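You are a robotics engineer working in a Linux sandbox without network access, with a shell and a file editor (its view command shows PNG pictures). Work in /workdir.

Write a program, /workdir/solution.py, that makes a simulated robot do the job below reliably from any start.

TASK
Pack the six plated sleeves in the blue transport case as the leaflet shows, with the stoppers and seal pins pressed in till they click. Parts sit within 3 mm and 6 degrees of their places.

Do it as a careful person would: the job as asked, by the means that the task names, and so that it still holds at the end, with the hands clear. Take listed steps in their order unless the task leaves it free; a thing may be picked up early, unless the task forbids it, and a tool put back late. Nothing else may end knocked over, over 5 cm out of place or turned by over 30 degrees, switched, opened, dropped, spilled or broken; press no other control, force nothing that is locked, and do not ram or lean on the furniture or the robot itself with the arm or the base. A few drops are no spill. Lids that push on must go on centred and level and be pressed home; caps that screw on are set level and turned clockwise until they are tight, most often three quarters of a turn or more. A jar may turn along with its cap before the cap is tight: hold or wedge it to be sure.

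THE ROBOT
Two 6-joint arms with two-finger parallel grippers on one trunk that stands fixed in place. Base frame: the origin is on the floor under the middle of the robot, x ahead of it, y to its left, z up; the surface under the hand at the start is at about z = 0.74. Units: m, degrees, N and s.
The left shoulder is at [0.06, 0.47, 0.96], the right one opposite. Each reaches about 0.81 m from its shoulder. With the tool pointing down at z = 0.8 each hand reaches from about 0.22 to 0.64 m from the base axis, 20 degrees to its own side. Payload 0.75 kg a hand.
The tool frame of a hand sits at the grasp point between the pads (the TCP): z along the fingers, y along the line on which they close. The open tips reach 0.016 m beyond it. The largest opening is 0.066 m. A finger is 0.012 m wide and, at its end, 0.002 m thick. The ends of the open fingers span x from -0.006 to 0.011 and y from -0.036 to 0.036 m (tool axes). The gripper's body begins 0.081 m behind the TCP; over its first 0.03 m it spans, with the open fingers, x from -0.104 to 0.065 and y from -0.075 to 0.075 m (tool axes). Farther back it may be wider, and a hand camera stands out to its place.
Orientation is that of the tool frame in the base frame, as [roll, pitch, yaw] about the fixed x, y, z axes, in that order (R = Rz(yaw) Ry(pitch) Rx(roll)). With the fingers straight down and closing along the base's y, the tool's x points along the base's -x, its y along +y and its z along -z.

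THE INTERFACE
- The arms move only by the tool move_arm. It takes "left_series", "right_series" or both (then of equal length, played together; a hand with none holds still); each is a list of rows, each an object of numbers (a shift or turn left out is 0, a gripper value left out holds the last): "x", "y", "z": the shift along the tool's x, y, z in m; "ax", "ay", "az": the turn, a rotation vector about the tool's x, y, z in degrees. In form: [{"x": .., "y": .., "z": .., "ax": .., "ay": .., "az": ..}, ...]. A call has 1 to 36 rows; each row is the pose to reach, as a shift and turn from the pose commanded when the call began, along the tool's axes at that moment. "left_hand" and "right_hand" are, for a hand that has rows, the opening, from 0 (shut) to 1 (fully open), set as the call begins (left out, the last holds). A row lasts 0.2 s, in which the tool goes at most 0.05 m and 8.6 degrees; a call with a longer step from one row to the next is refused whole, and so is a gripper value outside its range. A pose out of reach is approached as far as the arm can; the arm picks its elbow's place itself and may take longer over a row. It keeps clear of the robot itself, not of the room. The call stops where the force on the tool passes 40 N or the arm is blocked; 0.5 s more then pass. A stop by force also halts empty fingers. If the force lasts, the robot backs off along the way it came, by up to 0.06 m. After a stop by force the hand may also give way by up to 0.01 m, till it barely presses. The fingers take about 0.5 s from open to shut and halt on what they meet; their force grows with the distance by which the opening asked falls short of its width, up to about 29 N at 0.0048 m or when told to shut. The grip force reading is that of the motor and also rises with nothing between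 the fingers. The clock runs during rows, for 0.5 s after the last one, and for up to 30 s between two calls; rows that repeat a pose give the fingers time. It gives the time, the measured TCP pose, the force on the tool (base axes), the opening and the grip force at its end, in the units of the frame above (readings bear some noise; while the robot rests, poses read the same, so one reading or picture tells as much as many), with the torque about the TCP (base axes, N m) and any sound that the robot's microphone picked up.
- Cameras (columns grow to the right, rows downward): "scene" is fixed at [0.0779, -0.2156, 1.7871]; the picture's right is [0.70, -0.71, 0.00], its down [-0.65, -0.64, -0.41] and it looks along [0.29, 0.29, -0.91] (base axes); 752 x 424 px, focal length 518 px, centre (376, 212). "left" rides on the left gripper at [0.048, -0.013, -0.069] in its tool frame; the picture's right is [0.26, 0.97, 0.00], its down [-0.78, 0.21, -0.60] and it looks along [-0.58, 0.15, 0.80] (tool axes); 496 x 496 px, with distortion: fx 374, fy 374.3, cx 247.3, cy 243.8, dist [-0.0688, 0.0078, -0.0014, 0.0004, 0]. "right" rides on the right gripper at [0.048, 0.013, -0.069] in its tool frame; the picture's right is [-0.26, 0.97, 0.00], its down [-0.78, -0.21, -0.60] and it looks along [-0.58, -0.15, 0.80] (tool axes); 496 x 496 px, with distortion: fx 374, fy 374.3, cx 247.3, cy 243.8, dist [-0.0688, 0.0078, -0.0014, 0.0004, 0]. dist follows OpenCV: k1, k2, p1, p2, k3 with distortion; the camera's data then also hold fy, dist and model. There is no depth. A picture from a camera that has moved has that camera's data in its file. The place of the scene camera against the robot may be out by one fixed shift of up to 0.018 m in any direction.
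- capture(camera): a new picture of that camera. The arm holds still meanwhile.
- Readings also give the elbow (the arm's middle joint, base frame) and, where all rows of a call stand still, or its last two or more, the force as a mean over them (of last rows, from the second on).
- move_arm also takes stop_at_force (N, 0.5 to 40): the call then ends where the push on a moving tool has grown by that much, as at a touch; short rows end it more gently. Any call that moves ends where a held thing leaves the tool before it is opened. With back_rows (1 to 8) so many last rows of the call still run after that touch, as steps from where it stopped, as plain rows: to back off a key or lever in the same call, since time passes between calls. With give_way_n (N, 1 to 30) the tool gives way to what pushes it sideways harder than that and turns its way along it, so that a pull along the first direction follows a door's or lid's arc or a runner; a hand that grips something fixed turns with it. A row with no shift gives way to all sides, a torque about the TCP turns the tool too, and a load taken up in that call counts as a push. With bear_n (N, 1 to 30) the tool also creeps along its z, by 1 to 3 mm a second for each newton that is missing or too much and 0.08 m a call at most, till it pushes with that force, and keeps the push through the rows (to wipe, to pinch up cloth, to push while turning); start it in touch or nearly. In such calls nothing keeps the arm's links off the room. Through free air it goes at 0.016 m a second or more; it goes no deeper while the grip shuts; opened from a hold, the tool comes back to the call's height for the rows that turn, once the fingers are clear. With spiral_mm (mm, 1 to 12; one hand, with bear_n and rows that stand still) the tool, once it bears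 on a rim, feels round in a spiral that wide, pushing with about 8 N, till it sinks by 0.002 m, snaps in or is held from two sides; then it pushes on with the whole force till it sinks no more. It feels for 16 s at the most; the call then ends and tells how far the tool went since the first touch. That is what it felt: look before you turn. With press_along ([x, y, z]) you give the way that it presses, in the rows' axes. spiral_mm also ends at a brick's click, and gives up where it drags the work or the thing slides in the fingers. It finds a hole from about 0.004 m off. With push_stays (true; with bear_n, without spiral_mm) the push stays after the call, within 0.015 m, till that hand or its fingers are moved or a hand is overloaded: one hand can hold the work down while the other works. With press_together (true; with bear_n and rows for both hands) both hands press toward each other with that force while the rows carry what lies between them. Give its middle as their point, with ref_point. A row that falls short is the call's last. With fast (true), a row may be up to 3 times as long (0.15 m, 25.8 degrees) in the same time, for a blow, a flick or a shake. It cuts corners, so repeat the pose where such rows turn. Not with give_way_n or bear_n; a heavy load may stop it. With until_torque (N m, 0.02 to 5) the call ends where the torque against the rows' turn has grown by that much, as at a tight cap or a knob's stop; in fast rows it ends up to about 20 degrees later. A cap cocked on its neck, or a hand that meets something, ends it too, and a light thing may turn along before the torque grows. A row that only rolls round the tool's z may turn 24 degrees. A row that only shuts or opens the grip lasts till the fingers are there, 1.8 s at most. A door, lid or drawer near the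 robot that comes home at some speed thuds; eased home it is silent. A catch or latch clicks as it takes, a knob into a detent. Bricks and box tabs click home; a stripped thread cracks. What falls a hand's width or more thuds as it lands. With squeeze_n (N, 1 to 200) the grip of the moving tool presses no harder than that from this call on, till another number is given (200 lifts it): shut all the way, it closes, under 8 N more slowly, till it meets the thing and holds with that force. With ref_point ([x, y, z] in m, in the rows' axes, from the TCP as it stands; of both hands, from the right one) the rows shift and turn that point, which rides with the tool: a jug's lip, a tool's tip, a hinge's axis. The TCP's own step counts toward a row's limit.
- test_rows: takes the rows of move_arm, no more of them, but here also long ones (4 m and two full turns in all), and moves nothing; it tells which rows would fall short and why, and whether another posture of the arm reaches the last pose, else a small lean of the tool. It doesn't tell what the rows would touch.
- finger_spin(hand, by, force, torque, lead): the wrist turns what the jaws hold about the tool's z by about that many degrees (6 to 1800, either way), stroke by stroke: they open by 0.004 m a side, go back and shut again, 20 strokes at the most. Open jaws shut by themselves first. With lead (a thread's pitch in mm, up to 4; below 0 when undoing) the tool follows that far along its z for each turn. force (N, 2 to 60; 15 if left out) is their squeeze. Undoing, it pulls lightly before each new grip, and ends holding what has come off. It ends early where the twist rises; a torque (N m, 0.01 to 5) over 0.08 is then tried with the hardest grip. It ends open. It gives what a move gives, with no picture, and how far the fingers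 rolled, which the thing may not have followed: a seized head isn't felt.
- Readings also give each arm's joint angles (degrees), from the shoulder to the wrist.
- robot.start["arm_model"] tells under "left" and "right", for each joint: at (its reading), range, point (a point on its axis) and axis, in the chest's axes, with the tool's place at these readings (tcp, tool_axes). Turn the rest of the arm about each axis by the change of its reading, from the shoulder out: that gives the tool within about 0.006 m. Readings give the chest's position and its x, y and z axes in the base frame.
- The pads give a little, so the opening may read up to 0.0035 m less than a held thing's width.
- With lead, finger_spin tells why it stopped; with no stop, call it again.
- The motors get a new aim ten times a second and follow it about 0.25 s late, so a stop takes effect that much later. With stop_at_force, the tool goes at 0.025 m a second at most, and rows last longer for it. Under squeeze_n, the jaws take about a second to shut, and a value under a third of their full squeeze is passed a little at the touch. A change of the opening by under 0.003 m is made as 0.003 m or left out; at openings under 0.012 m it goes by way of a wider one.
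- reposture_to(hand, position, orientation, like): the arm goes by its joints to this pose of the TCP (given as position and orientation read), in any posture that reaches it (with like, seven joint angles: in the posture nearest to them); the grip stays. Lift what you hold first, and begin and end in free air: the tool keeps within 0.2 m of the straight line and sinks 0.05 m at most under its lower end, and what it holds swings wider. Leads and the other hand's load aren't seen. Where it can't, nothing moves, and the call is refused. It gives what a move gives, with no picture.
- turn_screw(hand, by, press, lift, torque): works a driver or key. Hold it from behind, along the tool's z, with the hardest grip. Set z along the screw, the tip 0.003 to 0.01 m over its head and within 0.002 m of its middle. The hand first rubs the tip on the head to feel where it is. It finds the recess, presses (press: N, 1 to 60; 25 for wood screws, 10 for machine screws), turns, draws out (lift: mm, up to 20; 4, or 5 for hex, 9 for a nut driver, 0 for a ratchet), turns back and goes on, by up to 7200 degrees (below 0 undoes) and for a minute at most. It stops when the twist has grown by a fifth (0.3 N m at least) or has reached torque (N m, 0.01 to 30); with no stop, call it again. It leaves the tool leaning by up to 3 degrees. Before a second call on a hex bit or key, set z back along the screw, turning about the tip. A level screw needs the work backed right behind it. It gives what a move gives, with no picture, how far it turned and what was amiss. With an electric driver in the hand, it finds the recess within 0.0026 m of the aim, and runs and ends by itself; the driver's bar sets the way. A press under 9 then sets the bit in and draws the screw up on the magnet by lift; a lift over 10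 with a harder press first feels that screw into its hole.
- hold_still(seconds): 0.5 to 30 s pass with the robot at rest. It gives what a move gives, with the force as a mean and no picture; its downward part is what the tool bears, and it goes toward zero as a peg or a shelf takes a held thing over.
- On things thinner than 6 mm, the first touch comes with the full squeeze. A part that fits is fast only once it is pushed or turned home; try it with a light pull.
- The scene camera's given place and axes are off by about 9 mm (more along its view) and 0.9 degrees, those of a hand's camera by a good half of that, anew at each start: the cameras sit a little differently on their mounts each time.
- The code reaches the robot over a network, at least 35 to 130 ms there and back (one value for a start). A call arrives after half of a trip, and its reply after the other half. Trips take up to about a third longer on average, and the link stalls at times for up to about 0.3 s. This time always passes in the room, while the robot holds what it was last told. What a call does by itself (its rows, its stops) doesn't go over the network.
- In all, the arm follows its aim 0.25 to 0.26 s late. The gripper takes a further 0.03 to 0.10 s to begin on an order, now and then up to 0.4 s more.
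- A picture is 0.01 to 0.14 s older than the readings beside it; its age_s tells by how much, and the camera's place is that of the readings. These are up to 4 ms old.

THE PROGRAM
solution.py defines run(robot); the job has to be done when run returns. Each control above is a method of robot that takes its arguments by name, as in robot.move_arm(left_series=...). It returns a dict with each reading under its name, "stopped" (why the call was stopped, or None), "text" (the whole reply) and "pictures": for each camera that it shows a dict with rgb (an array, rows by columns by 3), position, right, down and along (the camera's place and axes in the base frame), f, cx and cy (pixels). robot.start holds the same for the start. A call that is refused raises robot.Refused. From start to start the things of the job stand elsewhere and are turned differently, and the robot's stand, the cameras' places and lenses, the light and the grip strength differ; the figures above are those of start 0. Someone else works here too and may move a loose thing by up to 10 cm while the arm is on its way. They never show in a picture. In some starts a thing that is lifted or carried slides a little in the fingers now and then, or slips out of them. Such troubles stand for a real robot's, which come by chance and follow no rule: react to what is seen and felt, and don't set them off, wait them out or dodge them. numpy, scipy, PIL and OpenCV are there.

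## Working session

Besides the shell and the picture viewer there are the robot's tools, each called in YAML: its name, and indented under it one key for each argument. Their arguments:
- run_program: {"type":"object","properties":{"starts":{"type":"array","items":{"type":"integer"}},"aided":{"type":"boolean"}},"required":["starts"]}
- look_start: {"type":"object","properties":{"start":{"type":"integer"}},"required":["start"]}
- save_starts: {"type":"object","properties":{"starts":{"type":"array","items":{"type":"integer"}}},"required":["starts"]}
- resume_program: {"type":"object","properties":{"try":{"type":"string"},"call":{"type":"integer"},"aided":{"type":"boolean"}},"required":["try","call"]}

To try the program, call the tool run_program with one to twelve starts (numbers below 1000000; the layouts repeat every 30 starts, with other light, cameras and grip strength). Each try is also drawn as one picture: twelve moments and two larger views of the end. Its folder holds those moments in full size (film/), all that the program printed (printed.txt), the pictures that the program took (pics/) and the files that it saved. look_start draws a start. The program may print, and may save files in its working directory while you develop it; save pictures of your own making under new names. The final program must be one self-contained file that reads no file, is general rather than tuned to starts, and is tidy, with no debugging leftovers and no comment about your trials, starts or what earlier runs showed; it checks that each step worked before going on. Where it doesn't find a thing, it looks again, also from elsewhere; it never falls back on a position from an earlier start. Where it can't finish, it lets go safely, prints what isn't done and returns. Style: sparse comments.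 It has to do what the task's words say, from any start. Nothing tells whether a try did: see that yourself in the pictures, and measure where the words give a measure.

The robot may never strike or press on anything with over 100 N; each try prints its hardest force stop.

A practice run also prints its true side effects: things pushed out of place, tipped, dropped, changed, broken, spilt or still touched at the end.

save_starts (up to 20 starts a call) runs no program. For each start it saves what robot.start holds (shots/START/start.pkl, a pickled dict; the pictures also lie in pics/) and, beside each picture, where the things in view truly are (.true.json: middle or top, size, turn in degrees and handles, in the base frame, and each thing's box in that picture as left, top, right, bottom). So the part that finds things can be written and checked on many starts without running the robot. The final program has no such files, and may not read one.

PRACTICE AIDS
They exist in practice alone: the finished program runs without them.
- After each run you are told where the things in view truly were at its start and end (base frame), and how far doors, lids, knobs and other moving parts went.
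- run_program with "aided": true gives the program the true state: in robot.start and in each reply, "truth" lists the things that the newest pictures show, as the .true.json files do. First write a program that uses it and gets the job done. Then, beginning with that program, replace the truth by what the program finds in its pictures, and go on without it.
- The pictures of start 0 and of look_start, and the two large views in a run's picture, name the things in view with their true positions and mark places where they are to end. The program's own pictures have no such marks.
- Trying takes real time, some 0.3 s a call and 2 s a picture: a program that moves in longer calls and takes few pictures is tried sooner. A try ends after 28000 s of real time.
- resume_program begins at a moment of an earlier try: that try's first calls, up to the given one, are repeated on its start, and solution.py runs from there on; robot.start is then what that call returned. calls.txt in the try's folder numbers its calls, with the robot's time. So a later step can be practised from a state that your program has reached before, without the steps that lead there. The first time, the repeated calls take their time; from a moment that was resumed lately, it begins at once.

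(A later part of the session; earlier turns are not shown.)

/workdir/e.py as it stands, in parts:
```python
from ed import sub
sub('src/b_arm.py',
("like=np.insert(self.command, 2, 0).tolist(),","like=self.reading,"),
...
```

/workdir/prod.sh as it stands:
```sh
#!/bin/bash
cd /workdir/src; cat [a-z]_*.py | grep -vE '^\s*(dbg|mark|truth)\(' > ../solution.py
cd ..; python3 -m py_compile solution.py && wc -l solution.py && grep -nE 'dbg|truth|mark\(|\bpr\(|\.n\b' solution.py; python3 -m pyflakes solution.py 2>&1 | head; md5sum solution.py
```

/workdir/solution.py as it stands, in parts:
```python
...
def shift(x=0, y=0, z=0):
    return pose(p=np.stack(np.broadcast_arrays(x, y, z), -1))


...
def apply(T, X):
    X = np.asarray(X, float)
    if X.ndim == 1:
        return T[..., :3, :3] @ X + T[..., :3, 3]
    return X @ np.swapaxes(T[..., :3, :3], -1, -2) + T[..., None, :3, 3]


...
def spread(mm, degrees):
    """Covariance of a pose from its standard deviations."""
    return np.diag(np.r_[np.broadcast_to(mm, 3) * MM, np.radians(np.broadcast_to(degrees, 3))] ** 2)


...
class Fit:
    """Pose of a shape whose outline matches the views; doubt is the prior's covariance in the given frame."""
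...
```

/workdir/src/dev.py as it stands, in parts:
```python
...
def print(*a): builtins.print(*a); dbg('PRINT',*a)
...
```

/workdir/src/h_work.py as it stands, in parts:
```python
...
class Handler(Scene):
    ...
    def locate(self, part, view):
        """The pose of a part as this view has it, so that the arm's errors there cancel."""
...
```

```bash
cd /workdir && sed -n 1260,1640p solution.py
```

```text
    T = np.asarray(states)[:, None, None] @ grips.spins @ grips.poses[:, None]
    level = abs(T[..., 2, 1]) < 0.12
    if grips is GRIPS[SLEEVE]:
        # Held off its centre of gravity, a lying sleeve would swing in the fingers.
        level &= norm((apply(T, TIP) - apply(np.asarray(states), SLEEVE.centre)[:, None, None])[..., :2], axis=-1) < 0.011
    cost = np.full(level.shape, np.inf)
    cost[level] = strain(arm, skewed(T[level], skew), width, grips.rise, terrain)
    return cost.min(2), cost.argmin(2)


def pickups(arm, part, terrain):
    """For each grasp: the least cost of taking a part, the spin and the skew.

    Fingers that first close askew turn the part into line, which helps where no square grasp is in reach.
    """
    shape, tables = part.shape, []
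    skews = np.array(SKEWS if shape in (HOOD, PIN) else [0])
    for skew in skews:
        cost, spin = holds(arm, part.grips, [part.pose], terrain, opening(part.grips, skew), skew)
        if skew:
            swept = shift(z=0.003) @ about(part.centre, [skew / 2, skew]) @ part.pose
            cost += 3 + abs(skew) / 8 + 4 * (terrain.room(swept, skin(shape)).min() < 2)
        tables.append((cost[0], spin[0]))
    cost, spin = np.swapaxes(tables, 0, 1)
    best = cost.argmin(0), np.arange(cost.shape[1])
    return cost[best], spin[best].astype(int), skews[best[0]]


def free_spots(shape, rests, terrain, number, keep_off=None):
    """Resting poses with room around them, spread over the middle of the table."""
    x, y, k = grid(np.arange(0.29, 0.6, 0.02), np.arange(-0.4, 0.41, 0.02), range(len(rests)))
    order = np.argsort(np.hypot(x - 0.38, y / 2) + np.random.default_rng(0).uniform(0, 0.15, len(x)))[:4000]
    T = on_table(x[order], y[order]) @ np.array(rests)[k[order]]
    T = T[terrain.bears(T, skin(shape, 0.03))]
    for ground in (terrain, keep_off) if keep_off else (terrain,):
        T = T[ground.room(shift(z=0.002) @ T, skin(shape)) == len(MARGINS)]
    return list(T[:number])


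def plan(arms, part, goals, terrain, relays=True):
    """The first move of the cheapest way to bring a part to one of the goals."""
    shape, grips = part.shape, part.grips
    arms = [arm for arm in arms if arm.load in (None, part)]
    picks = [pickups(arm, part, terrain) for arm in arms]
    chance, best = np.random.default_rng(part.failures), None
    states, ends = [part.pose, *goals], slice(1, len(goals) + 1)
    for rests in [[], *filter(None, (shape.rests, part.fallen and shape.falls) if relays else ())]:
        states += free_spots(shape, rests, terrain, 240 if shape is PIN else 60) if rests else []
        tables = [holds(arm, grips, states, terrain, grips.opening) for arm in arms]
        for arm, (cost, spin), pick in zip(arms, tables, picks):
            cost[0], spin[0] = pick[:2]
            cost[ends], spin[ends] = holds(arm, grips, goals, terrain, grips.loose)
            cost += chance.uniform(0, 0.4 * min(part.failures, 4), cost.shape)
            if any(other.load for other in arms):
                cost[0] = np.inf
            if arm.load:
                cost[0, arm.choice[0]], spin[0] = 0, arm.choice[1]
        queue, done = [(0, 0, ())], set()
        while queue:
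            total, i, first = heapq.heappop(queue)
            if 0 < i <= len(goals):
                a, g, j = first
                taken, put = tables[a][1][[0, j], g]
                target = states[j] @ grips.spins[put] @ inv(grips.spins[taken])
                best = Move(arms[a], part, (g, taken), picks[a][2][g], target, j - 1 if j <= len(goals) else None, total)
                break
            if i in done:
                continue
            done.add(i)
            for a, (cost, _) in enumerate(tables):
                legs = cost[i] + cost + grips.cost + CARRY
                for j in np.flatnonzero(np.isfinite(legs.min(1))):
                    heapq.heappush(queue, (total + legs[j].min(), j, first or (a, legs[j].argmin(), j)))
        if best and best.cost < 2 * CARRY + 1:
            break
    return best


def seats(shape):
    """Where the parts of a shape belong, in the frame of the case."""
    cells = [shift(x, y, FLOOR) for x in (-0.045, 0, 0.045) for y in (-0.0225, 0.0225)]
    return {LONG: [shift(z=FLOOR)], SHORT: [shift(x, 0, FLOOR) @ turn('z', 90) for x in (-0.0225, 0.0225)],
            SLEEVE: cells, STOPPER: [cell @ shift(z=PLUGGED) for cell in cells], HOOD: [shift(z=0.02)],
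            PIN: [shift(x, 0, 0.0087) for x in (-0.097, 0.097)]}[shape]


# ---------------------------------------------------------------- handling parts

UNCLICKED = {STOPPER: 0.002, PIN: 0.011}
ENTRY = {SLEEVE: 0.036, STOPPER: 0.0105, HOOD: 0.058, PIN: 0.015}


def slid(part, where):
    """The pose of a part with the place and heading of a measured pose."""
    moved = where @ inv(part.pose)
    return shift(*apply(moved, part.centre)[:2]) @ turn('z', yaw_of(moved)) @ shift(*-part.centre[:2]) @ part.pose


def spiral(k, pitch):
    """The k-th of a series of shifts that fill a widening disc evenly."""
    return shift(*apply(turn('z', 137.5 * k), [pitch * np.sqrt(k), 0, 0]))


class Handler(Scene):
    """Takes parts up and puts them down, by sight."""

    def looks(self, part):
        """The shape by which a part shows best, and the parts that may hide it."""
        if part is self.case and self.packed(HOOD):
            return CLOSED, self.others(part, *self.packed(HOOD))
        if part.shape is SLEEVE and part.holder:
            return BORE, self.others(part)
        return part.shape, self.others(part)

    def measure(self, part, view, where):
        shape, others = self.looks(part)
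        spun = 0.01 if part.shape in SMALL and abs(where[2, 2]) > 0.9 else 3
        lean = 1.2 if shape in DIVIDERS else 0.4
        fit = Fit(shape, where, [view], others, shift(*apply(where, shape.centre)),
                  spread((4, 4, 1.5), (lean, lean, spun)), (24, 12, 6, 3, 3), spread(0, 0))
        return fit

    def locate(self, part, view):
        """The pose of a part as this view has it, so that the arm's errors there cancel."""
        if view is None:
            return part.pose
        where = self.locate(part.holder, view) @ part.place if part.holder else part.pose
        fit = self.measure(part, view, where)
        if fit.absent or part.failures and part in self.loose(PIN) and fit.sought > 24 and fit.share < 0.6:
            raise Lost(part)
        if fit.hits < 14 or fit.share < 0.5:
            return where
        part.pose = slid(part, fit.pose)
        return fit.pose

    def check_grasp(self, arm, view):
        """Measures how the load sits in the fingers; tells whether it shows there."""
        part, frame = arm.load, arm.tool() @ shift(*TIP)
        doubt = spread((1.5, 0.4, 1.5), 0.15 if part.shape is HOOD else (1.5, 4, 1.5))
        same, near, far = (Fit(part.shape, part.pose, [view], self.others(part), frame, doubt * scale, reaches, spread(0, 0))
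                           for scale, reaches in ((0.05, (4, 3)), (1, (16, 8, 4, 3)), (9, (40, 24, 12, 6, 3))))
        best = same
        for fit, least in ((near, 2), (far, 12 if part.shape is PIN else 7)):
            if fit.hits - 0.3 * fit.sought > best.hits - 0.22 * best.sought + least:
                best = fit
        # Little of the clear hood shows, so only a plain slip counts.
        if best.hits > 20 and not (part.shape is HOOD and same.share > 0.5):
            arm.grasp, part.pose = inv(arm.tool()) @ best.pose, best.pose
        return not best.absent

    def look_at(self, arm, part, near, width=None):
        """Goes to where a part shows well, with the hand turned much as at a given pose."""
        tilt, azimuth = grid((0, -12, -24, 12), (0, -20, 20))
        turns = turn('z', azimuth) @ near @ turn('y', -tilt)
        T, shares, d = self.vantages(arm, part, turns, 0.13 + part.shape.radius * np.array([0.6, 1.2]), width or arm.width)
        if not len(T):
            return None
        away = np.degrees(norm(untwist(inv(T) @ near)[:, 3:], axis=1))
        self.travel(arm, T[np.argmax(shares - d - away / 150)], width)
        return self.see(arm)

    def preview(self, move):
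        """Sights the case with the hand still empty, as little of it will show past the load."""
        arm, T = move.arm, move.target @ move.grasp
        self.locate(self.case, self.look_at(arm, self.case, T, OPENING))
        if move.part.shape is HOOD:
            self.travel(arm, shift(z=ENTRY[HOOD]) @ T, OPENING)
            self.locate(self.case, self.see(arm))

    def reach_for(self, move):
        """Brings the open fingers round a part; gives the part's pose as this arm sees it."""
        arm, part = move.arm, move.part
        self.locate(part, self.look_at(arm, part, move.reach(part.pose), move.opening))
        above = apply(part.pose, part.shape.corners)[:, 2].max() - apply(part.pose @ move.grasp, TIP)[2] + 0.016
        self.travel(arm, shift(z=above) @ move.reach(part.pose), move.opening)
        seen = self.locate(part, self.see(arm))
        T = move.reach(seen)
        arm.settle(shift(z=above - 0.007) @ T, TIP, (1.2, 1.2, 2.5), 1.2, 4)
        arm.line(shift(z=0.001) @ T, 0.006)
        if arm.height(T, TIP) > 0.007:
            raise Lost(part)
        arm.settle(T, TIP, (0.8, 0.8, 1), 1, 5)
        return seen

    @staticmethod
    def close_on(move, seen):
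        arm, part, T = move.arm, move.part, seen @ move.grasp
        arm.grip(0)
        if abs(arm.width - part.grips.width) > 0.004 or arm.width < SHUT:
            arm.grip(move.opening)
            raise Lost(part)
        # The pads centre the part between them and square it up; the rest of the offset stays.
        offset = untwist(shift(*-TIP) @ inv(arm.tool()) @ T @ shift(*TIP)) * [1, 0, 1, 0, 1, 0]
        arm.grasp = shift(*TIP) @ twist(offset) @ shift(*-TIP) @ inv(move.grasp)
        arm.load, arm.choice = part, move.choice
        part.holder, part.place = None, arm.tool() @ arm.grasp

    @staticmethod
    def square_up(move, seen):
        """Shuts the fingers askew on a part and lets go again; one that wedges instead of turning is lifted as it is."""
        arm, part = move.arm, move.part
        arm.grip(0)
        if arm.width > part.grips.width + 0.002:
            arm.load, arm.choice, arm.grasp = part, move.choice, inv(arm.tool()) @ seen
            raise Stuck(f'the {part.shape.name} sits askew in the hand')
        part.pose = about(apply(part.pose @ move.grasp, TIP), move.skew) @ part.pose
        arm.grip(part.grips.opening)
        arm.line(shift(z=0.035) @ arm.tool(), 0.006, learn=False)

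    def take(self, move):
        arm, seen = move.arm, self.reach_for(move)
        if move.skew:
            return self.square_up(move, seen)
        self.close_on(move, seen)
        arm.line(shift(z=0.03) @ arm.tool(), 0.006)
        self.check_grasp(arm, self.see(arm))

    def drag(self, move, place, foot=0):
        """Shifts a part a little, barely lifted, to a place; what it stands on lies foot below it."""
        arm, part, holder = move.arm, move.part, move.part.holder
        seen = self.reach_for(move)
        target = seen @ inv(part.place) @ place
        self.close_on(move, seen)
        self.bring(arm, shift(z=0.004) @ seen)
        self.bring(arm, shift(z=0.003) @ target, learn=False)
        arm.settle(shift(z=0.002) @ target @ inv(arm.grasp), apply(arm.grasp, [0, 0, -foot]), (0.4, 0.4, 1), 0.6)
        self.release(arm, holder)

    def line_up(self, move, offset, guide=None):
        """Holds the load at an offset from its target; gives the target as this arm sees it on the guiding part."""
        arm, target = move.arm, move.target
        seat, planned = guide and inv(guide.pose) @ target, target @ move.grasp
        self.travel(arm, target @ offset @ inv(arm.grasp))
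        for _ in range(3):
            view = self.see(arm)
            if not self.check_grasp(arm, view) and guide and move.part.shape in SMALL:
                # It has turned in the fingers.
                self.put_down()
                raise Lost(move.part)
            if guide:
                target = self.locate(guide, view) @ seat
                move.target = guide.pose @ seat
            if move.part.shape in SMALL:
                target = target @ turn('z', yaw_of(inv(target) @ planned @ arm.grasp))
            off = untwist(inv(target @ offset) @ arm.load.pose)
            if norm(off[:2]) < 0.003 and norm(off[3:]) < 0.04:
                break
            self.hold_at(arm, target @ offset, tries=3)
        return target

    @staticmethod
    def hold_at(arm, where, **options):
        arm.settle(where @ inv(arm.grasp), arm.grasp[:3, 3], **options)

    @staticmethod
    def bring(arm, where, **options):
        arm.line(where @ inv(arm.grasp), 0.005, **options)

    @staticmethod
    def lower(arm, where, **options):
        return arm.lower(where @ inv(arm.grasp), arm.grasp[:3, 3], **options)

    @staticmethod
    def release(arm, holder=None):
        part, arm.load = arm.load, None
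        part.holder = holder
        part.pose = arm.tool() @ arm.grasp
        width, part.makeshift = part.grips.loose, None
        arm.grip(width)
        arm.line(shift(z=0.035) @ arm.tool(), 0.006, learn=False)

    def set_down(self, move):
        arm = move.arm
        target = self.line_up(move, inv(move.target) @ shift(z=0.016) @ move.target)
        self.bring(arm, shift(z=0.005) @ target)
        self.hold_at(arm, shift(z=0.004) @ target, mm=(1.5, 1.5, 2), degrees=1.2, tries=4)
        left = self.lower(arm, target)
        if left > 0.005 + 0.1 * move.part.shape.radius:
            raise Trouble(f'something lies under the {move.part.shape.name}')
        if left > 0.003:
            self.bring(arm, target, learn=False)
        self.release(arm)
        move.part.pose = target

    def put_down(self):
        """Sets whatever is held on a free spot, just as it hangs."""
        for arm in self.arms:
            if arm.load:
                shape, hanging, terrain = arm.load.shape, arm.tool() @ arm.grasp, self.terrain()
                x, y, yaw = grid(np.arange(0.28, 0.6, 0.02), np.arange(-0.5, 0.51, 0.02), (-30, 0, 30))
                spots = on_table(x, y, yaw) @ resting(shape, pose(hanging[:3, :3]))[0]
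                cost = strain(arm, spots @ inv(arm.grasp), arm.load.grips.loose, 0.03, terrain)
                room = terrain.room(shift(z=0.002) @ spots, skin(shape)) * terrain.bears(spots, skin(shape))
                spot = spots[np.argmin(np.minimum(cost, 99) - 30 * room)]
                self.travel(arm, shift(z=0.015) @ spot @ inv(arm.grasp))
                self.lower(arm, spot)
                self.release(arm)

    def slot_in(self, move):
        """A divider goes in with one corner first, which then feels for the wall."""
        arm, half = move.arm, move.part.shape.corners[:, 0].max()
        side = -np.sign((move.target @ inv(arm.grasp) @ arm.mount - move.target)[:3, 3] @ move.target[:3, 0])

        def leaning(inward, z, rise=0.007):
            return shift(side * (half - inward), 0, z) @ turn('y', side * np.degrees(rise / 2 / half)) @ shift(-side * half)

        target = self.line_up(move, leaning(0.0025, 0.048), self.case)
        self.hold_at(arm, target @ leaning(0.0025, 0.04), degrees=0.6)
        self.bring(arm, target @ leaning(0.0025, 0.0335), wiggle=False)
        self.bring(arm, target @ leaning(-0.0015, 0.033), learn=False, wiggle=False)
        self.bring(arm, target @ leaning(-0.002, 0.0325, 0), learn=False, wiggle=False)
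        self.hold_at(arm, target @ leaning(-0.001, 0.0325, 0), mm=(0.7, 0.7, 1.2), tries=3)
        left = self.lower(arm, target @ leaning(-0.0015, -0.001, 0))
        # Once between its guides, a divider that binds is pushed on; pulled back, it would lift the case.
        if 0.004 < left < 0.03:
            left = self.lower(arm, target @ shift(z=-0.001), force=16)
        if left > 0.004:
            raise Trouble(f'the {move.part.shape.name} does not slide in')

    def stand_in(self, move):
        arm = move.arm
        target = self.line_up(move, shift(z=ENTRY[SLEEVE] + 0.013), self.case)
        self.hold_at(arm, shift(z=ENTRY[SLEEVE] + 0.005) @ target, mm=(0.8, 0.8, 2))
        if self.lower(arm, shift(z=ENTRY[SLEEVE] - 0.006) @ target) > 0.003:
            raise Trouble('the sleeve does not enter its cell')
        self.bring(arm, shift(z=0.005) @ target)
        if arm.height(target @ inv(arm.grasp), arm.grasp[:3, 3]) > 0.011:
            raise Trouble('something lies in the cell')
        self.hold_at(arm, shift(z=0.002) @ target)

    def press_in(self, move):
        """After each miss it looks again and aims a little aside, since the parts are too light to feel along."""
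        arm, part = move.arm, move.part
        inside, pitch = (0.005, 0.0005) if part.shape is STOPPER else (0.014, 0.0011)
        guide = self.case if part.shape is PIN else min(self.packed(SLEEVE), key=lambda s: norm((s.pose - move.target)[:2, 3]))
        arm.snaps = 0
        for k in 5 * (part.failures % 3) + np.arange(5):
            target = self.line_up(move, shift(z=ENTRY[part.shape] + 0.013), guide)
            # A push drifts away from the shoulder.
            inward = apply(turn('z', self.facing(arm, target[:3, 3])), [-0.0005, 0, 0])
            target = shift(*inward) @ spiral(k, pitch) @ target
            self.hold_at(arm, shift(z=ENTRY[part.shape] + 0.003) @ target)
            left = self.lower(arm, shift(z=0.002) @ target) + 0.002
            if left < inside:
                arm.press(arm.grasp[:3, 3], left + 0.005)
            if arm.snaps:
                return
        raise Trouble(f'the {part.shape.name} does not click in')

    def cover(self, move):
        """The hood is seated only if it stops at the right height; where it stands on the rim, it is tried a little aside."""
        arm = move.arm
        target = self.line_up(move, shift(z=ENTRY[HOOD] + 0.013))
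        self.hold_at(arm, shift(z=ENTRY[HOOD] + 0.004) @ target, mm=(1, 1, 2))
        for k in range(10 if self.lower(arm, shift(z=0.027) @ target) < 0.004 else 0):
            aside = target @ spiral(k, 0.0014)
            self.hold_at(arm, shift(z=0.025) @ aside, degrees=(0.6, 0.6, 0.35))
            left = self.lower(arm, shift(z=-0.008) @ aside) - 0.008
            if 0.003 < left < 0.014:
                left = self.lower(arm, shift(z=-0.008) @ aside, force=12) - 0.008
            if abs(left) < 0.005:
                return
            if left < 0:
                break
        raise Stuck('the hood does not slide on')


# ---------------------------------------------------------------- arranging the table

AREA = Shape('area', None, [box(100, 100, (0, 30))])
ZONE = Shape('zone', None, [box(135, 75, (0, 50))])


class Arranger(Handler):
    """Finds lost parts, and moves things to where the arms can work on them."""

    home = None

    def open_seats(self, shape):
        places = [part.place for part in self.packed(shape)]
        wanted = [shift(z=PLUGGED) @ part.place for part in self.packed(SLEEVE)] if shape is STOPPER else seats(shape)
```

```bash
cd /workdir && sed -n 1640,2014p solution.py
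```

```text
        wanted = [shift(z=PLUGGED) @ part.place for part in self.packed(SLEEVE)] if shape is STOPPER else seats(shape)
        return [seat for seat in wanted if all(norm((seat - place)[:2, 3]) > 0.015 for place in places)]

    def next_shape(self):
        return next((shape for shape in ORDER if len(self.packed(shape)) < WANTED[shape]), None)

    def nearest_arm(self, point):
        return min(self.arms, key=lambda arm: norm(arm.shoulder - point))

    def confirm(self, part, views):
        """Whether a view shows a part about where it is thought to be."""
        for view in views:
            fit = self.measure(part, view, part.pose)
            if fit.hits > 15 and fit.share > 0.6:
                part.pose = slid(part, fit.pose)
                return True
        return False

    def find_case(self, views):
        shape, others = self.looks(self.case)
        around = [part for part in others if not part.holder]

        def verify(_, where):
            fit = self.settled_fit(shape, where, views, around)
            return fit if fit and fit.hits > 90 and fit.share > 0.5 else None

        fit, yaw = max(search(shape, views, around, verify), key=lambda fit: fit.merit, default=None), yaw_of(self.case.pose)
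        if fit:
            self.case.pose = on_table(*fit.pose[:2, 3], yaw + wrap(yaw_of(fit.pose) - yaw, 180))
        return fit

    def find_fallen_in(self, shape, views):
        """A part that slipped over its seat may have gone in; one that has to click still counts as loose."""
        for seat in self.open_seats(shape) if shape is self.next_shape() else ():
            part = Part(shape, shift(z=UNCLICKED.get(shape, 0)) @ seat, self.case)
            if self.lacking(shape) and self.confirm(part, views):
                self.parts.append(Part(shape, part.pose) if shape in UNCLICKED else part)

    def seek(self, shape, point, part=None):
        """Looks from several sides round a point, then all over the table; first of all where a doubted part was."""
        self.parts.append(UNSEEN)
        try:
            views = list(self.tour(self.nearest_arm(point), Part(AREA, on_table(*point[:2])), 3, (0.26, 0.3, 0.34)))
            if part and part.holder and not self.confirm(self.case, views):
                shape, part = CASE, None
            if part and self.confirm(part, views):
                return
            stale = [part] if shape is not CASE else []
            if shape in (RACK, *DIVIDERS):
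                stale += [other for other in self.all(RACK) + self.loose(LONG) + self.loose(SHORT) if other not in self.held()]
            self.parts = [other for other in self.parts if other not in stale]
            for swing in (None, 0, 30, -30):
                views = views if swing is None else self.overview(swing)
                if shape is CASE and self.find_case(views):
                    return
                if shape is not CASE:
                    self.find_fallen_in(shape, views)
                    self.take_stock(views)
                    if self.lacking(shape) and shape.perches:
                        self.discover(shape, views, perched=True)
                    if not any(map(self.lacking, [shape] + [other.shape for other in stale if other])):
                        return
            raise Missing(f'the {shape.name} is nowhere to be seen')
        finally:
            self.parts.remove(UNSEEN)

    def stages(self, where, without=()):
        """Each step to come, with its goals and its terrain, were the case at a pose."""
        inside = [Part(CASE, where)]
        for k, shape in enumerate(ORDER):
            goals = [where @ seat for seat in seats(shape)]
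            if len(self.packed(shape)) < len(goals):
                around = [part for part in self.others(self.case, *without) if not part.holder and part.shape not in ORDER[:k + 1]]
                yield shape, goals, Terrain([STAND] + around + inside)
            inside += [Part(shape, goal) for goal in goals]

    def efforts(self, shape, poses, terrain, width):
        return np.array([holds(arm, GRIPS[shape], poses, terrain, width)[0] for arm in self.arms])

    def workload(self, where, covered=(), limit=np.inf):
        """How awkward the rest of the job is with the case at a pose, and which parts it would cover or shut in."""
        total, blocked = 0, list(covered)
        for shape, goals, terrain in self.stages(where, covered):
            grips, waiting = GRIPS[shape], [part for part in self.loose(shape) if part not in covered]
            costs = self.efforts(shape, goals, terrain, grips.loose) + grips.cost
            if waiting:
                picks = self.efforts(shape, [part.pose for part in waiting], terrain, grips.opening)
                if shape in DIVIDERS and np.isfinite(picks.max(1)).any():
                    costs += picks.max(1, keepdims=True)
                blocked += [part for part, cost in zip(waiting, picks.min((0, 2))) if shape in SMALL and cost > 5]
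            total += costs.min((0, 2)).max() * (2 if shape in (STOPPER, PIN) else 1)
            if total > limit:
                return np.inf, []
        return total + 1.3 * CARRY * len(blocked), blocked

    def clearance(self, shape, poses, *without):
        """For each pose of a shape: whether fixed things leave it free, and the small parts that are in its way."""
        small = [part for kind in SMALL for part in self.loose(kind)]
        poses, points = shift(z=0.002) @ poses, skin(shape, 0.012)
        terrain, covered = self.terrain(*without, *small), [[] for _ in poses]
        free = (terrain.room(poses, points) > 2) & terrain.bears(poses, points)
        for part in small:
            for i in np.flatnonzero(free)[Terrain([part]).room(poses[free], points) < 3]:
                covered[i].append(part)
        return free, covered

    def shut_in(self, parts, where, play=0):
        """Those of the parts that no grasp reaches past the empty case, which stands at a pose give or take some play."""
        cases = [Part(CASE, where @ shift(x, y)) for x in {-play, play} for y in {-play, play} if parts]
        terrain = Terrain([STAND] + cases + self.others(self.case, *self.movable()))
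        return [part for part in parts if not any(np.isfinite(pickups(arm, part, terrain)[0]).any() for arm in self.arms)]

    def best_place(self):
        """Where the case is best packed, and the small parts that have to make way."""
        limit, blocked = self.workload(self.case.pose)
        best, trapped = (self.case.pose, blocked), self.shut_in(blocked, self.case.pose)
        limit += 50 * len(trapped) - 1.5 * CARRY
        if limit < 6 or self.packed(LONG):
            return best
        x, y, yaw = grid(np.arange(0.4, 0.55, 0.015), np.arange(-0.18, 0.19, 0.02), range(30, 151, 15))
        places = on_table(x, y, yaw)
        free, covered = self.clearance(CASE, places, self.case)
        aside, clearing = (y / 0.12) ** 2, 1.3 * CARRY * np.array([len(parts) for parts in covered])
        rank = np.where(free, clearing + aside + ((x - 0.4) / 0.06) ** 2 + ((yaw - 90) / 50) ** 2, np.inf)
        for k, i in enumerate(np.argsort(rank)[:min(400, free.sum())]):
            if clearing[i] + aside[i] + 5 < limit and (k < 30 or limit > 18 + k / 10):
                cost, blocked = self.workload(places[i], covered[i], min(limit, 99))
                cost += aside[i] + 50 * len(self.shut_in(trapped, places[i], 0.007))
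                if cost < limit and plan(self.arms, self.case, [places[i]], self.terrain(self.case, *blocked)):
                    best, limit = (places[i], blocked), cost
        return best

    def handy_spots(self, part, where):
        """Free spots from which a part will be easy to pack, with the case at a pose."""
        shape, grips = part.shape, GRIPS[part.shape]
        spots = free_spots(shape, shape.rests, self.terrain(part), 100, Terrain([Part(ZONE, where), Part(ZONE, on_table(*part.centre[:2]))]))
        for goals, terrain in (stage[1:] for stage in self.stages(where) if stage[0] is shape and spots):
            costs = self.efforts(shape, spots, terrain, grips.opening)
            costs += np.minimum(self.efforts(shape, goals, terrain, grips.loose).min(1, keepdims=True) + grips.cost, 8)
            spots = [spots[i] for i in np.argsort(costs.min((0, 2)))[:25]]
        return spots

    def carry(self, part, goals):
        """Brings a part to one of some spots on the table; tells whether there was a way."""
        for _ in range(10 if goals else 0):
            move = plan(self.arms, part, goals, self.terrain(part))
            if move is None:
                break
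            try:
                if not move.arm.load:
                    self.take(move)
                    continue
                self.set_down(move)
            except Trouble:
                part.failures += 1
                raise
            if move.goal is not None:
                return True
        return False

    def set_aside(self, part, where):
        for _ in range(3):
            spots = self.handy_spots(part, where)
            if self.carry(part, spots):
                return True
            if not spots or self.held() or not self.unblock(part, spots, where):
                break
        return False

    def movable(self):
        return [part for shape in (*SMALL, HOOD) for part in self.loose(shape)]

    def unblock(self, part, goals, where):
        """Moves one of the neighbours that shut in a part or its goals."""
        around = sorted((other for other in self.movable() if other is not part),
                        key=lambda other: min(norm(other.centre - point) for point in (part.centre, goals[0][:3, 3])))[:8]
        if not plan(self.arms, part, goals, self.terrain(part, *around)):
            return False
        for other in around[::-1]:
            if plan(self.arms, part, goals, self.terrain(part, *(rest for rest in around if rest is not other))):
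                around.remove(other)
        return any(self.carry(other, self.handy_spots(other, where)) for other in around)

    def pull_out(self, sleeve):
        """A sleeve that has rolled up against something is taken by its ends and laid where it is easy to stand up."""
        terrain, keep_off = self.terrain(sleeve), Terrain([Part(ZONE, self.case.pose)])
        spots, stands = (free_spots(SLEEVE, rests, terrain, 150, keep_off) for rests in (SLEEVE.falls, SLEEVE.rests))
        if not spots or not stands:
            return False
        lying, standing = (self.efforts(SLEEVE, poses, terrain, sleeve.grips.opening) for poses in (spots, stands))
        spots = [spots[i] for i in np.argsort((lying + standing.min(1, keepdims=True)).min((0, 2)))[:12]]
        sleeve.makeshift = ENDWISE
        try:
            return self.carry(sleeve, spots) or self.unblock(sleeve, spots, self.case.pose)
        finally:
            sleeve.makeshift = sleeve.makeshift if sleeve in self.held() else None

    def make_room(self):
        for _ in range(3):
            where, blocked = self.best_place()
            waiting = [part for part in blocked if not self.set_aside(part, where)]
            if norm(where - self.case.pose) < 0.01 or any(self.clearance(CASE, where[None], self.case)[1]) or not self.carry(self.case, [where]):
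                return
            arm = next(arm for arm in self.arms if not arm.parked)
            self.locate(self.case, self.look_at(arm, self.case, arm.tool()))
            if all([self.set_aside(part, where) for part in waiting]):
                return

    def fetch_rack(self, rack):
        """Where a divider stands out of reach, draws the rack nearer by another one, though no more than a little."""
        dividers = self.loose(LONG) + self.loose(SHORT)

        def effort(motions):
            terrain = self.terrain(rack, *dividers)
            return np.max([(self.efforts(part.shape, motions @ part.pose, terrain, GRIPS[part.shape].opening)
                            + GRIPS[part.shape].cost).min((0, 2)) for part in dividers], 0)

        now = effort(np.eye(4)[None])[0]
        if now < 5.5:
            return
        centre, heading = self.home = self.home or (rack.centre, yaw_of(rack.pose))
        pull, way, yaw = grid((0.018, 0.027, 0.036), range(120, 241, 15), range(-18, 19, 6))
        motions = (pose(p=centre - rack.centre + apply(turn('z', way), [1, 0, 0]) * pull[:, None])
                   @ about(rack.centre, wrap(heading - yaw_of(rack.pose), 180) + yaw))
        free, covered = self.clearance(RACK, motions @ rack.pose, rack, *dividers)
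        cost = effort(motions) + (pull / 0.036) ** 2 + (yaw / 18) ** 2 + CARRY * np.array([len(parts) for parts in covered])
        i = np.argmin(np.where(free, cost, np.inf))
        if free[i] and cost[i] < now and all(self.set_aside(part, self.case.pose) for part in covered[i]):
            moves = [plan(self.arms, part, [motions[i] @ part.pose], self.terrain(rack, *dividers)) for part in dividers]
            if any(moves):
                move = min(filter(None, moves), key=lambda move: move.cost)
                self.drag(move, motions[i] @ move.part.pose)
                self.seek(RACK, apply(motions[i], rack.centre))


# ---------------------------------------------------------------- the job

class Packer(Arranger):
    def inspect(self, part, views):
        """Checks that a part sits in the case, and measures where."""
        part.place = shift(*part.place[:2, 3], seats(part.shape)[0][2, 3]) @ turn('z', yaw_of(part.place))
        cases = [self.locate(self.case, view) for view in views]
        fits = [self.measure(part, view, case @ part.place) for view, case in zip(views, cases)]
        seen = [inv(case) @ fit.pose for case, fit in zip(cases, fits) if fit.hits > 20 and fit.share > 0.5]
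        if seen:
            part.place = shift(*np.mean(seen, 0)[:2, 3], part.place[2, 3]) @ turn('z', yaw_of(seen[0]))
        elif any(fit.absent for fit in fits):
            raise Lost(part)
        for sleeve in self.packed(SLEEVE) if part.shape is STOPPER else ():
            if norm((sleeve.place - part.place)[:2, 3]) < 0.015:
                sleeve.place = shift(z=-PLUGGED) @ part.place

    def astray(self, part):
        """The shift, in the frame of the case, that would bring a packed part to the middle of its seat."""
        return min(((seat - part.place)[:2, 3] for seat in seats(part.shape)), key=norm)

    def straighten(self):
        """The cells leave the sleeves too much play: those off the middle are shifted by their stoppers."""
        for allowed in (0.0014, 0.0017, 0.002, 0.0023, np.inf):
            views = list(self.tour(self.nearest_arm(self.case.centre), self.case, 2, (0.21, 0.25)))
            for part in self.packed(STOPPER):
                self.inspect(part, views)
            crooked = [part for part in self.packed(STOPPER) if norm(self.astray(part)) > allowed]
            if not crooked:
                return
            for part in crooked:
                place = shift(*self.astray(part)) @ part.place
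                move = plan(self.arms, part, [self.case.pose @ place], self.terrain(part), relays=False)
                if move:
                    self.drag(move, place, PLUGGED)
                    self.inspect(part, [self.see(move.arm)])

    def prepare(self, shape):
        for rack in self.all(RACK) if shape in DIVIDERS else ():
            self.fetch_rack(rack)
        if shape is HOOD:
            self.straighten()
        self.make_room()

    def advance(self, shape):
        """Takes up the next part of a shape, or puts the one in hand where it goes."""
        goals = [self.case.pose @ seat for seat in self.open_seats(shape)]
        held = self.held()
        parts = held or self.loose(shape)
        moves = [plan(self.arms, part, goals, self.terrain(part)) for part in parts]
        if not any(moves):
            if not held and any(self.unblock(part, goals, self.case.pose) or shape is SLEEVE and self.pull_out(part) for part in parts):
                return
            raise Stuck(f'there is no way to pack the {shape.name}')
        move = min(filter(None, moves), key=lambda move: move.cost)
        try:
            if not held:
                if shape in (HOOD, PIN) and move.goal is not None and not move.skew:
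                    self.preview(move)
                self.take(move)
            elif move.goal is None:
                self.set_down(move)
            else:
                {LONG: self.slot_in, SHORT: self.slot_in, SLEEVE: self.stand_in, STOPPER: self.press_in,
                 HOOD: self.cover, PIN: self.press_in}[shape](move)
                self.release(move.arm, self.case)
                self.inspect(move.part, [self.see(move.arm)])
        except Trouble:
            move.part.failures += 1
            raise

    def back_off(self):
        for arm in self.arms:
            if not arm.parked and apply(arm.tool(), TIP)[2] < TABLE + 0.15:
                if not arm.load:
                    arm.grip(max(arm.width, 0.013))
                arm.follow(arm.climb(arm.tool(), 0.04 * ease(7)), learn=False)

    def recover(self, trouble):
        """Finds what was lost, and gives up a grasp that leads nowhere; tells whether the step has to begin anew."""
        self.back_off()
        if isinstance(trouble, Lost):
            part = trouble.part
            if trouble.dropped and part is not self.case:
                self.parts = [other for other in self.parts if other is not part]
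            self.seek(part.shape, part.centre, part if part in self.parts and not trouble.dropped else None)
        stuck = isinstance(trouble, Stuck) or any(part.failures % 3 == 0 < part.failures for part in self.held())
        if stuck and not any(part.fallen and self.set_aside(part, self.case.pose) for part in self.held()):
            self.put_down()
        return stuck

    def pack(self):
        """Works through the leaflet; gives up only after many troubles with no progress between them."""
        pending, prepared, troubles, record = None, None, 0, 0
        for _ in range(250):
            shape, held = self.next_shape(), self.held()
            if not pending and not shape:
                return
            try:
                if pending:
                    prepared = None if self.recover(pending) else prepared
                    pending = None
                elif held and held[0].shape is not shape:
                    if not self.set_aside(held[0], self.case.pose):
                        self.put_down()
                elif not self.loose(shape):
                    self.seek(shape, self.case.centre)
                elif prepared is not shape and not held:
                    self.prepare(shape)
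                    prepared = shape
                else:
                    self.advance(shape)
            except (Trouble, self.robot.Refused) as trouble:
                done = sum(len(self.packed(kind)) for kind in ORDER)
                troubles = troubles * (done <= record) + (4 if isinstance(trouble, Missing) else 1)
                pending = pending if isinstance(pending, Lost) and type(trouble) is Trouble else trouble
                record = max(done, record)
                if troubles > 11:
                    raise

    def finish(self):
        """Leaves the hands empty and clear, and tells what is not done."""
        for step in (self.back_off, self.put_down, *(functools.partial(self.park, arm) for arm in self.arms)):
            try:
                step()
            except (Trouble, self.robot.Refused) as trouble:
                print(f'While clearing the hands: {trouble}.')
        left = [f'{WANTED[shape] - len(self.packed(shape))} x {shape.name}' for shape in ORDER if len(self.packed(shape)) < WANTED[shape]]
        left += ['centring a sleeve' for part in self.packed(STOPPER) if norm(self.astray(part)) > 0.003]
        print('Not done: ' + ', '.join(left) + '.' if left else 'The case is packed and sealed.')


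def run(robot):
    packer = Packer(robot)
    try:
        packer.survey()
        packer.pack()
    except (Trouble, robot.Refused) as trouble:
        print(f'Giving up: {trouble}.')
    packer.finish()
```

```bash
cd /workdir && grep -n -A6 "fit = Fit(shape, where, \[view\], others" src/*.py; tail -c 200 src/b_*.py | cat -A | tail -6; ls src; head -5 src/c_*.py | cat -A
```

```text
src/h_work.py:35:        fit = Fit(shape, where, [view], others, shift(*apply(where, shape.centre)),
src/h_work.py-36-                  spread((4, 4, 1.5), (lean, lean, spun)), (24, 12, 6, 3, 3), spread(0, 0))
src/h_work.py-37-        dbg('   measure', view.n, shape.name, fit.hits, fit.sought, chg(fit, where, shift(*apply(where, shape.centre))), 'sd', np.sqrt(np.diag(fit.doubt))[:3] * 1e3)
src/h_work.py-38-        return fit
src/h_work.py-39-
src/h_work.py-40-    def locate(self, part, view):
src/h_work.py-41-        """The pose of a part as this view has it, so that the arm's errors there cancel."""
$
$
def camera_pose(picture):$
    axes = np.array([picture['right'], picture['down'], picture['along']]).T$
    return pose(Rotation.from_matrix(axes).as_matrix(), picture['position'])$
$
a_geom.py
b_arm.py
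c_shapes.py
d_vision.py
dev.py
e10.py
e11.py
e12.py
e13.py
e14.py
e15.py
e16.py
e_space.py
f_scene.py
g_plan.py
h_work.py
i_job.py
$
$
# ---------------------------------------------------------------- shapes (given in mm)$
$
def box(x, y, z):$
```

```bash
cd /workdir && python3 - <<'E'
p='src/h_work.py'; s=open(p).read()
old=s[s.index("        fit = Fit(shape, where, [view], others, shift(*apply(where, shape.centre)),"):s.index("    def locate(self, part, view):")]
new="""        return Fit(shape, where, [view], others, shift(*apply(where, shape.centre)),
                   spread((4, 4, 1.5), (lean, lean, spun)), (24, 12, 6, 3, 3), spread(0, 0))

"""
open(p,'w').write(s.replace(old,new))
p='src/b_arm.py'; s=open(p).read(); open(p,'w').write(s.rstrip('\n')+'\n')
E
./prod.sh; python3 - <<'E'
import re
s=open('/workdir/solution.py').read()
print('triple blank', len(re.findall(r'\n\n\n\n',s)), 'open(', 'open(' in s, 'prints', re.findall(r'print\(.*',s))
print(max(map(len,s.split('\n'))))
import ast,builtins
t=ast.parse(s)
names={n.id for n in ast.walk(t) if isinstance(n,ast.Name) and isinstance(n.ctx,ast.Load)}
defs={n.id for n in ast.walk(t) if isinstance(n,ast.Name) and isinstance(n.ctx,ast.Store)}|{n.name for n in ast.walk(t) if isinstance(n,(ast.FunctionDef,ast.ClassDef))}|{a.arg for n in ast.walk(t) if isinstance(n,ast.arguments) for a in n.args+n.kwonlyargs+[x for x in (n.vararg,n.kwarg) if x]}|{(a.asname or a.name) for n in ast.walk(t) if isinstance(n,(ast.Import,ast.ImportFrom)) for a in n.names}|{n.name for n in ast.walk(t) if isinstance(n,ast.ExceptHandler) and n.name}
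print('undefined', names-defs-set(dir(builtins)))
print('unused', defs-names-{n.attr for n in ast.walk(t) if isinstance(n,ast.Attribute)})
E
cp solution.py old/prod_043.py
```

```text
2012 solution.py
python3.13: No module named pyflakes
83153edcf6404463ab22581aa9c9e15b  solution.py
triple blank 0 open( False prints ["print(f'While clearing the hands: {trouble}.')", "print('Not done: ' + ', '.join(left) + '.' if left else 'The case is packed and sealed.')", "print(f'Giving up: {trouble}.')"]
145
undefined set()
unused {'_'}
```

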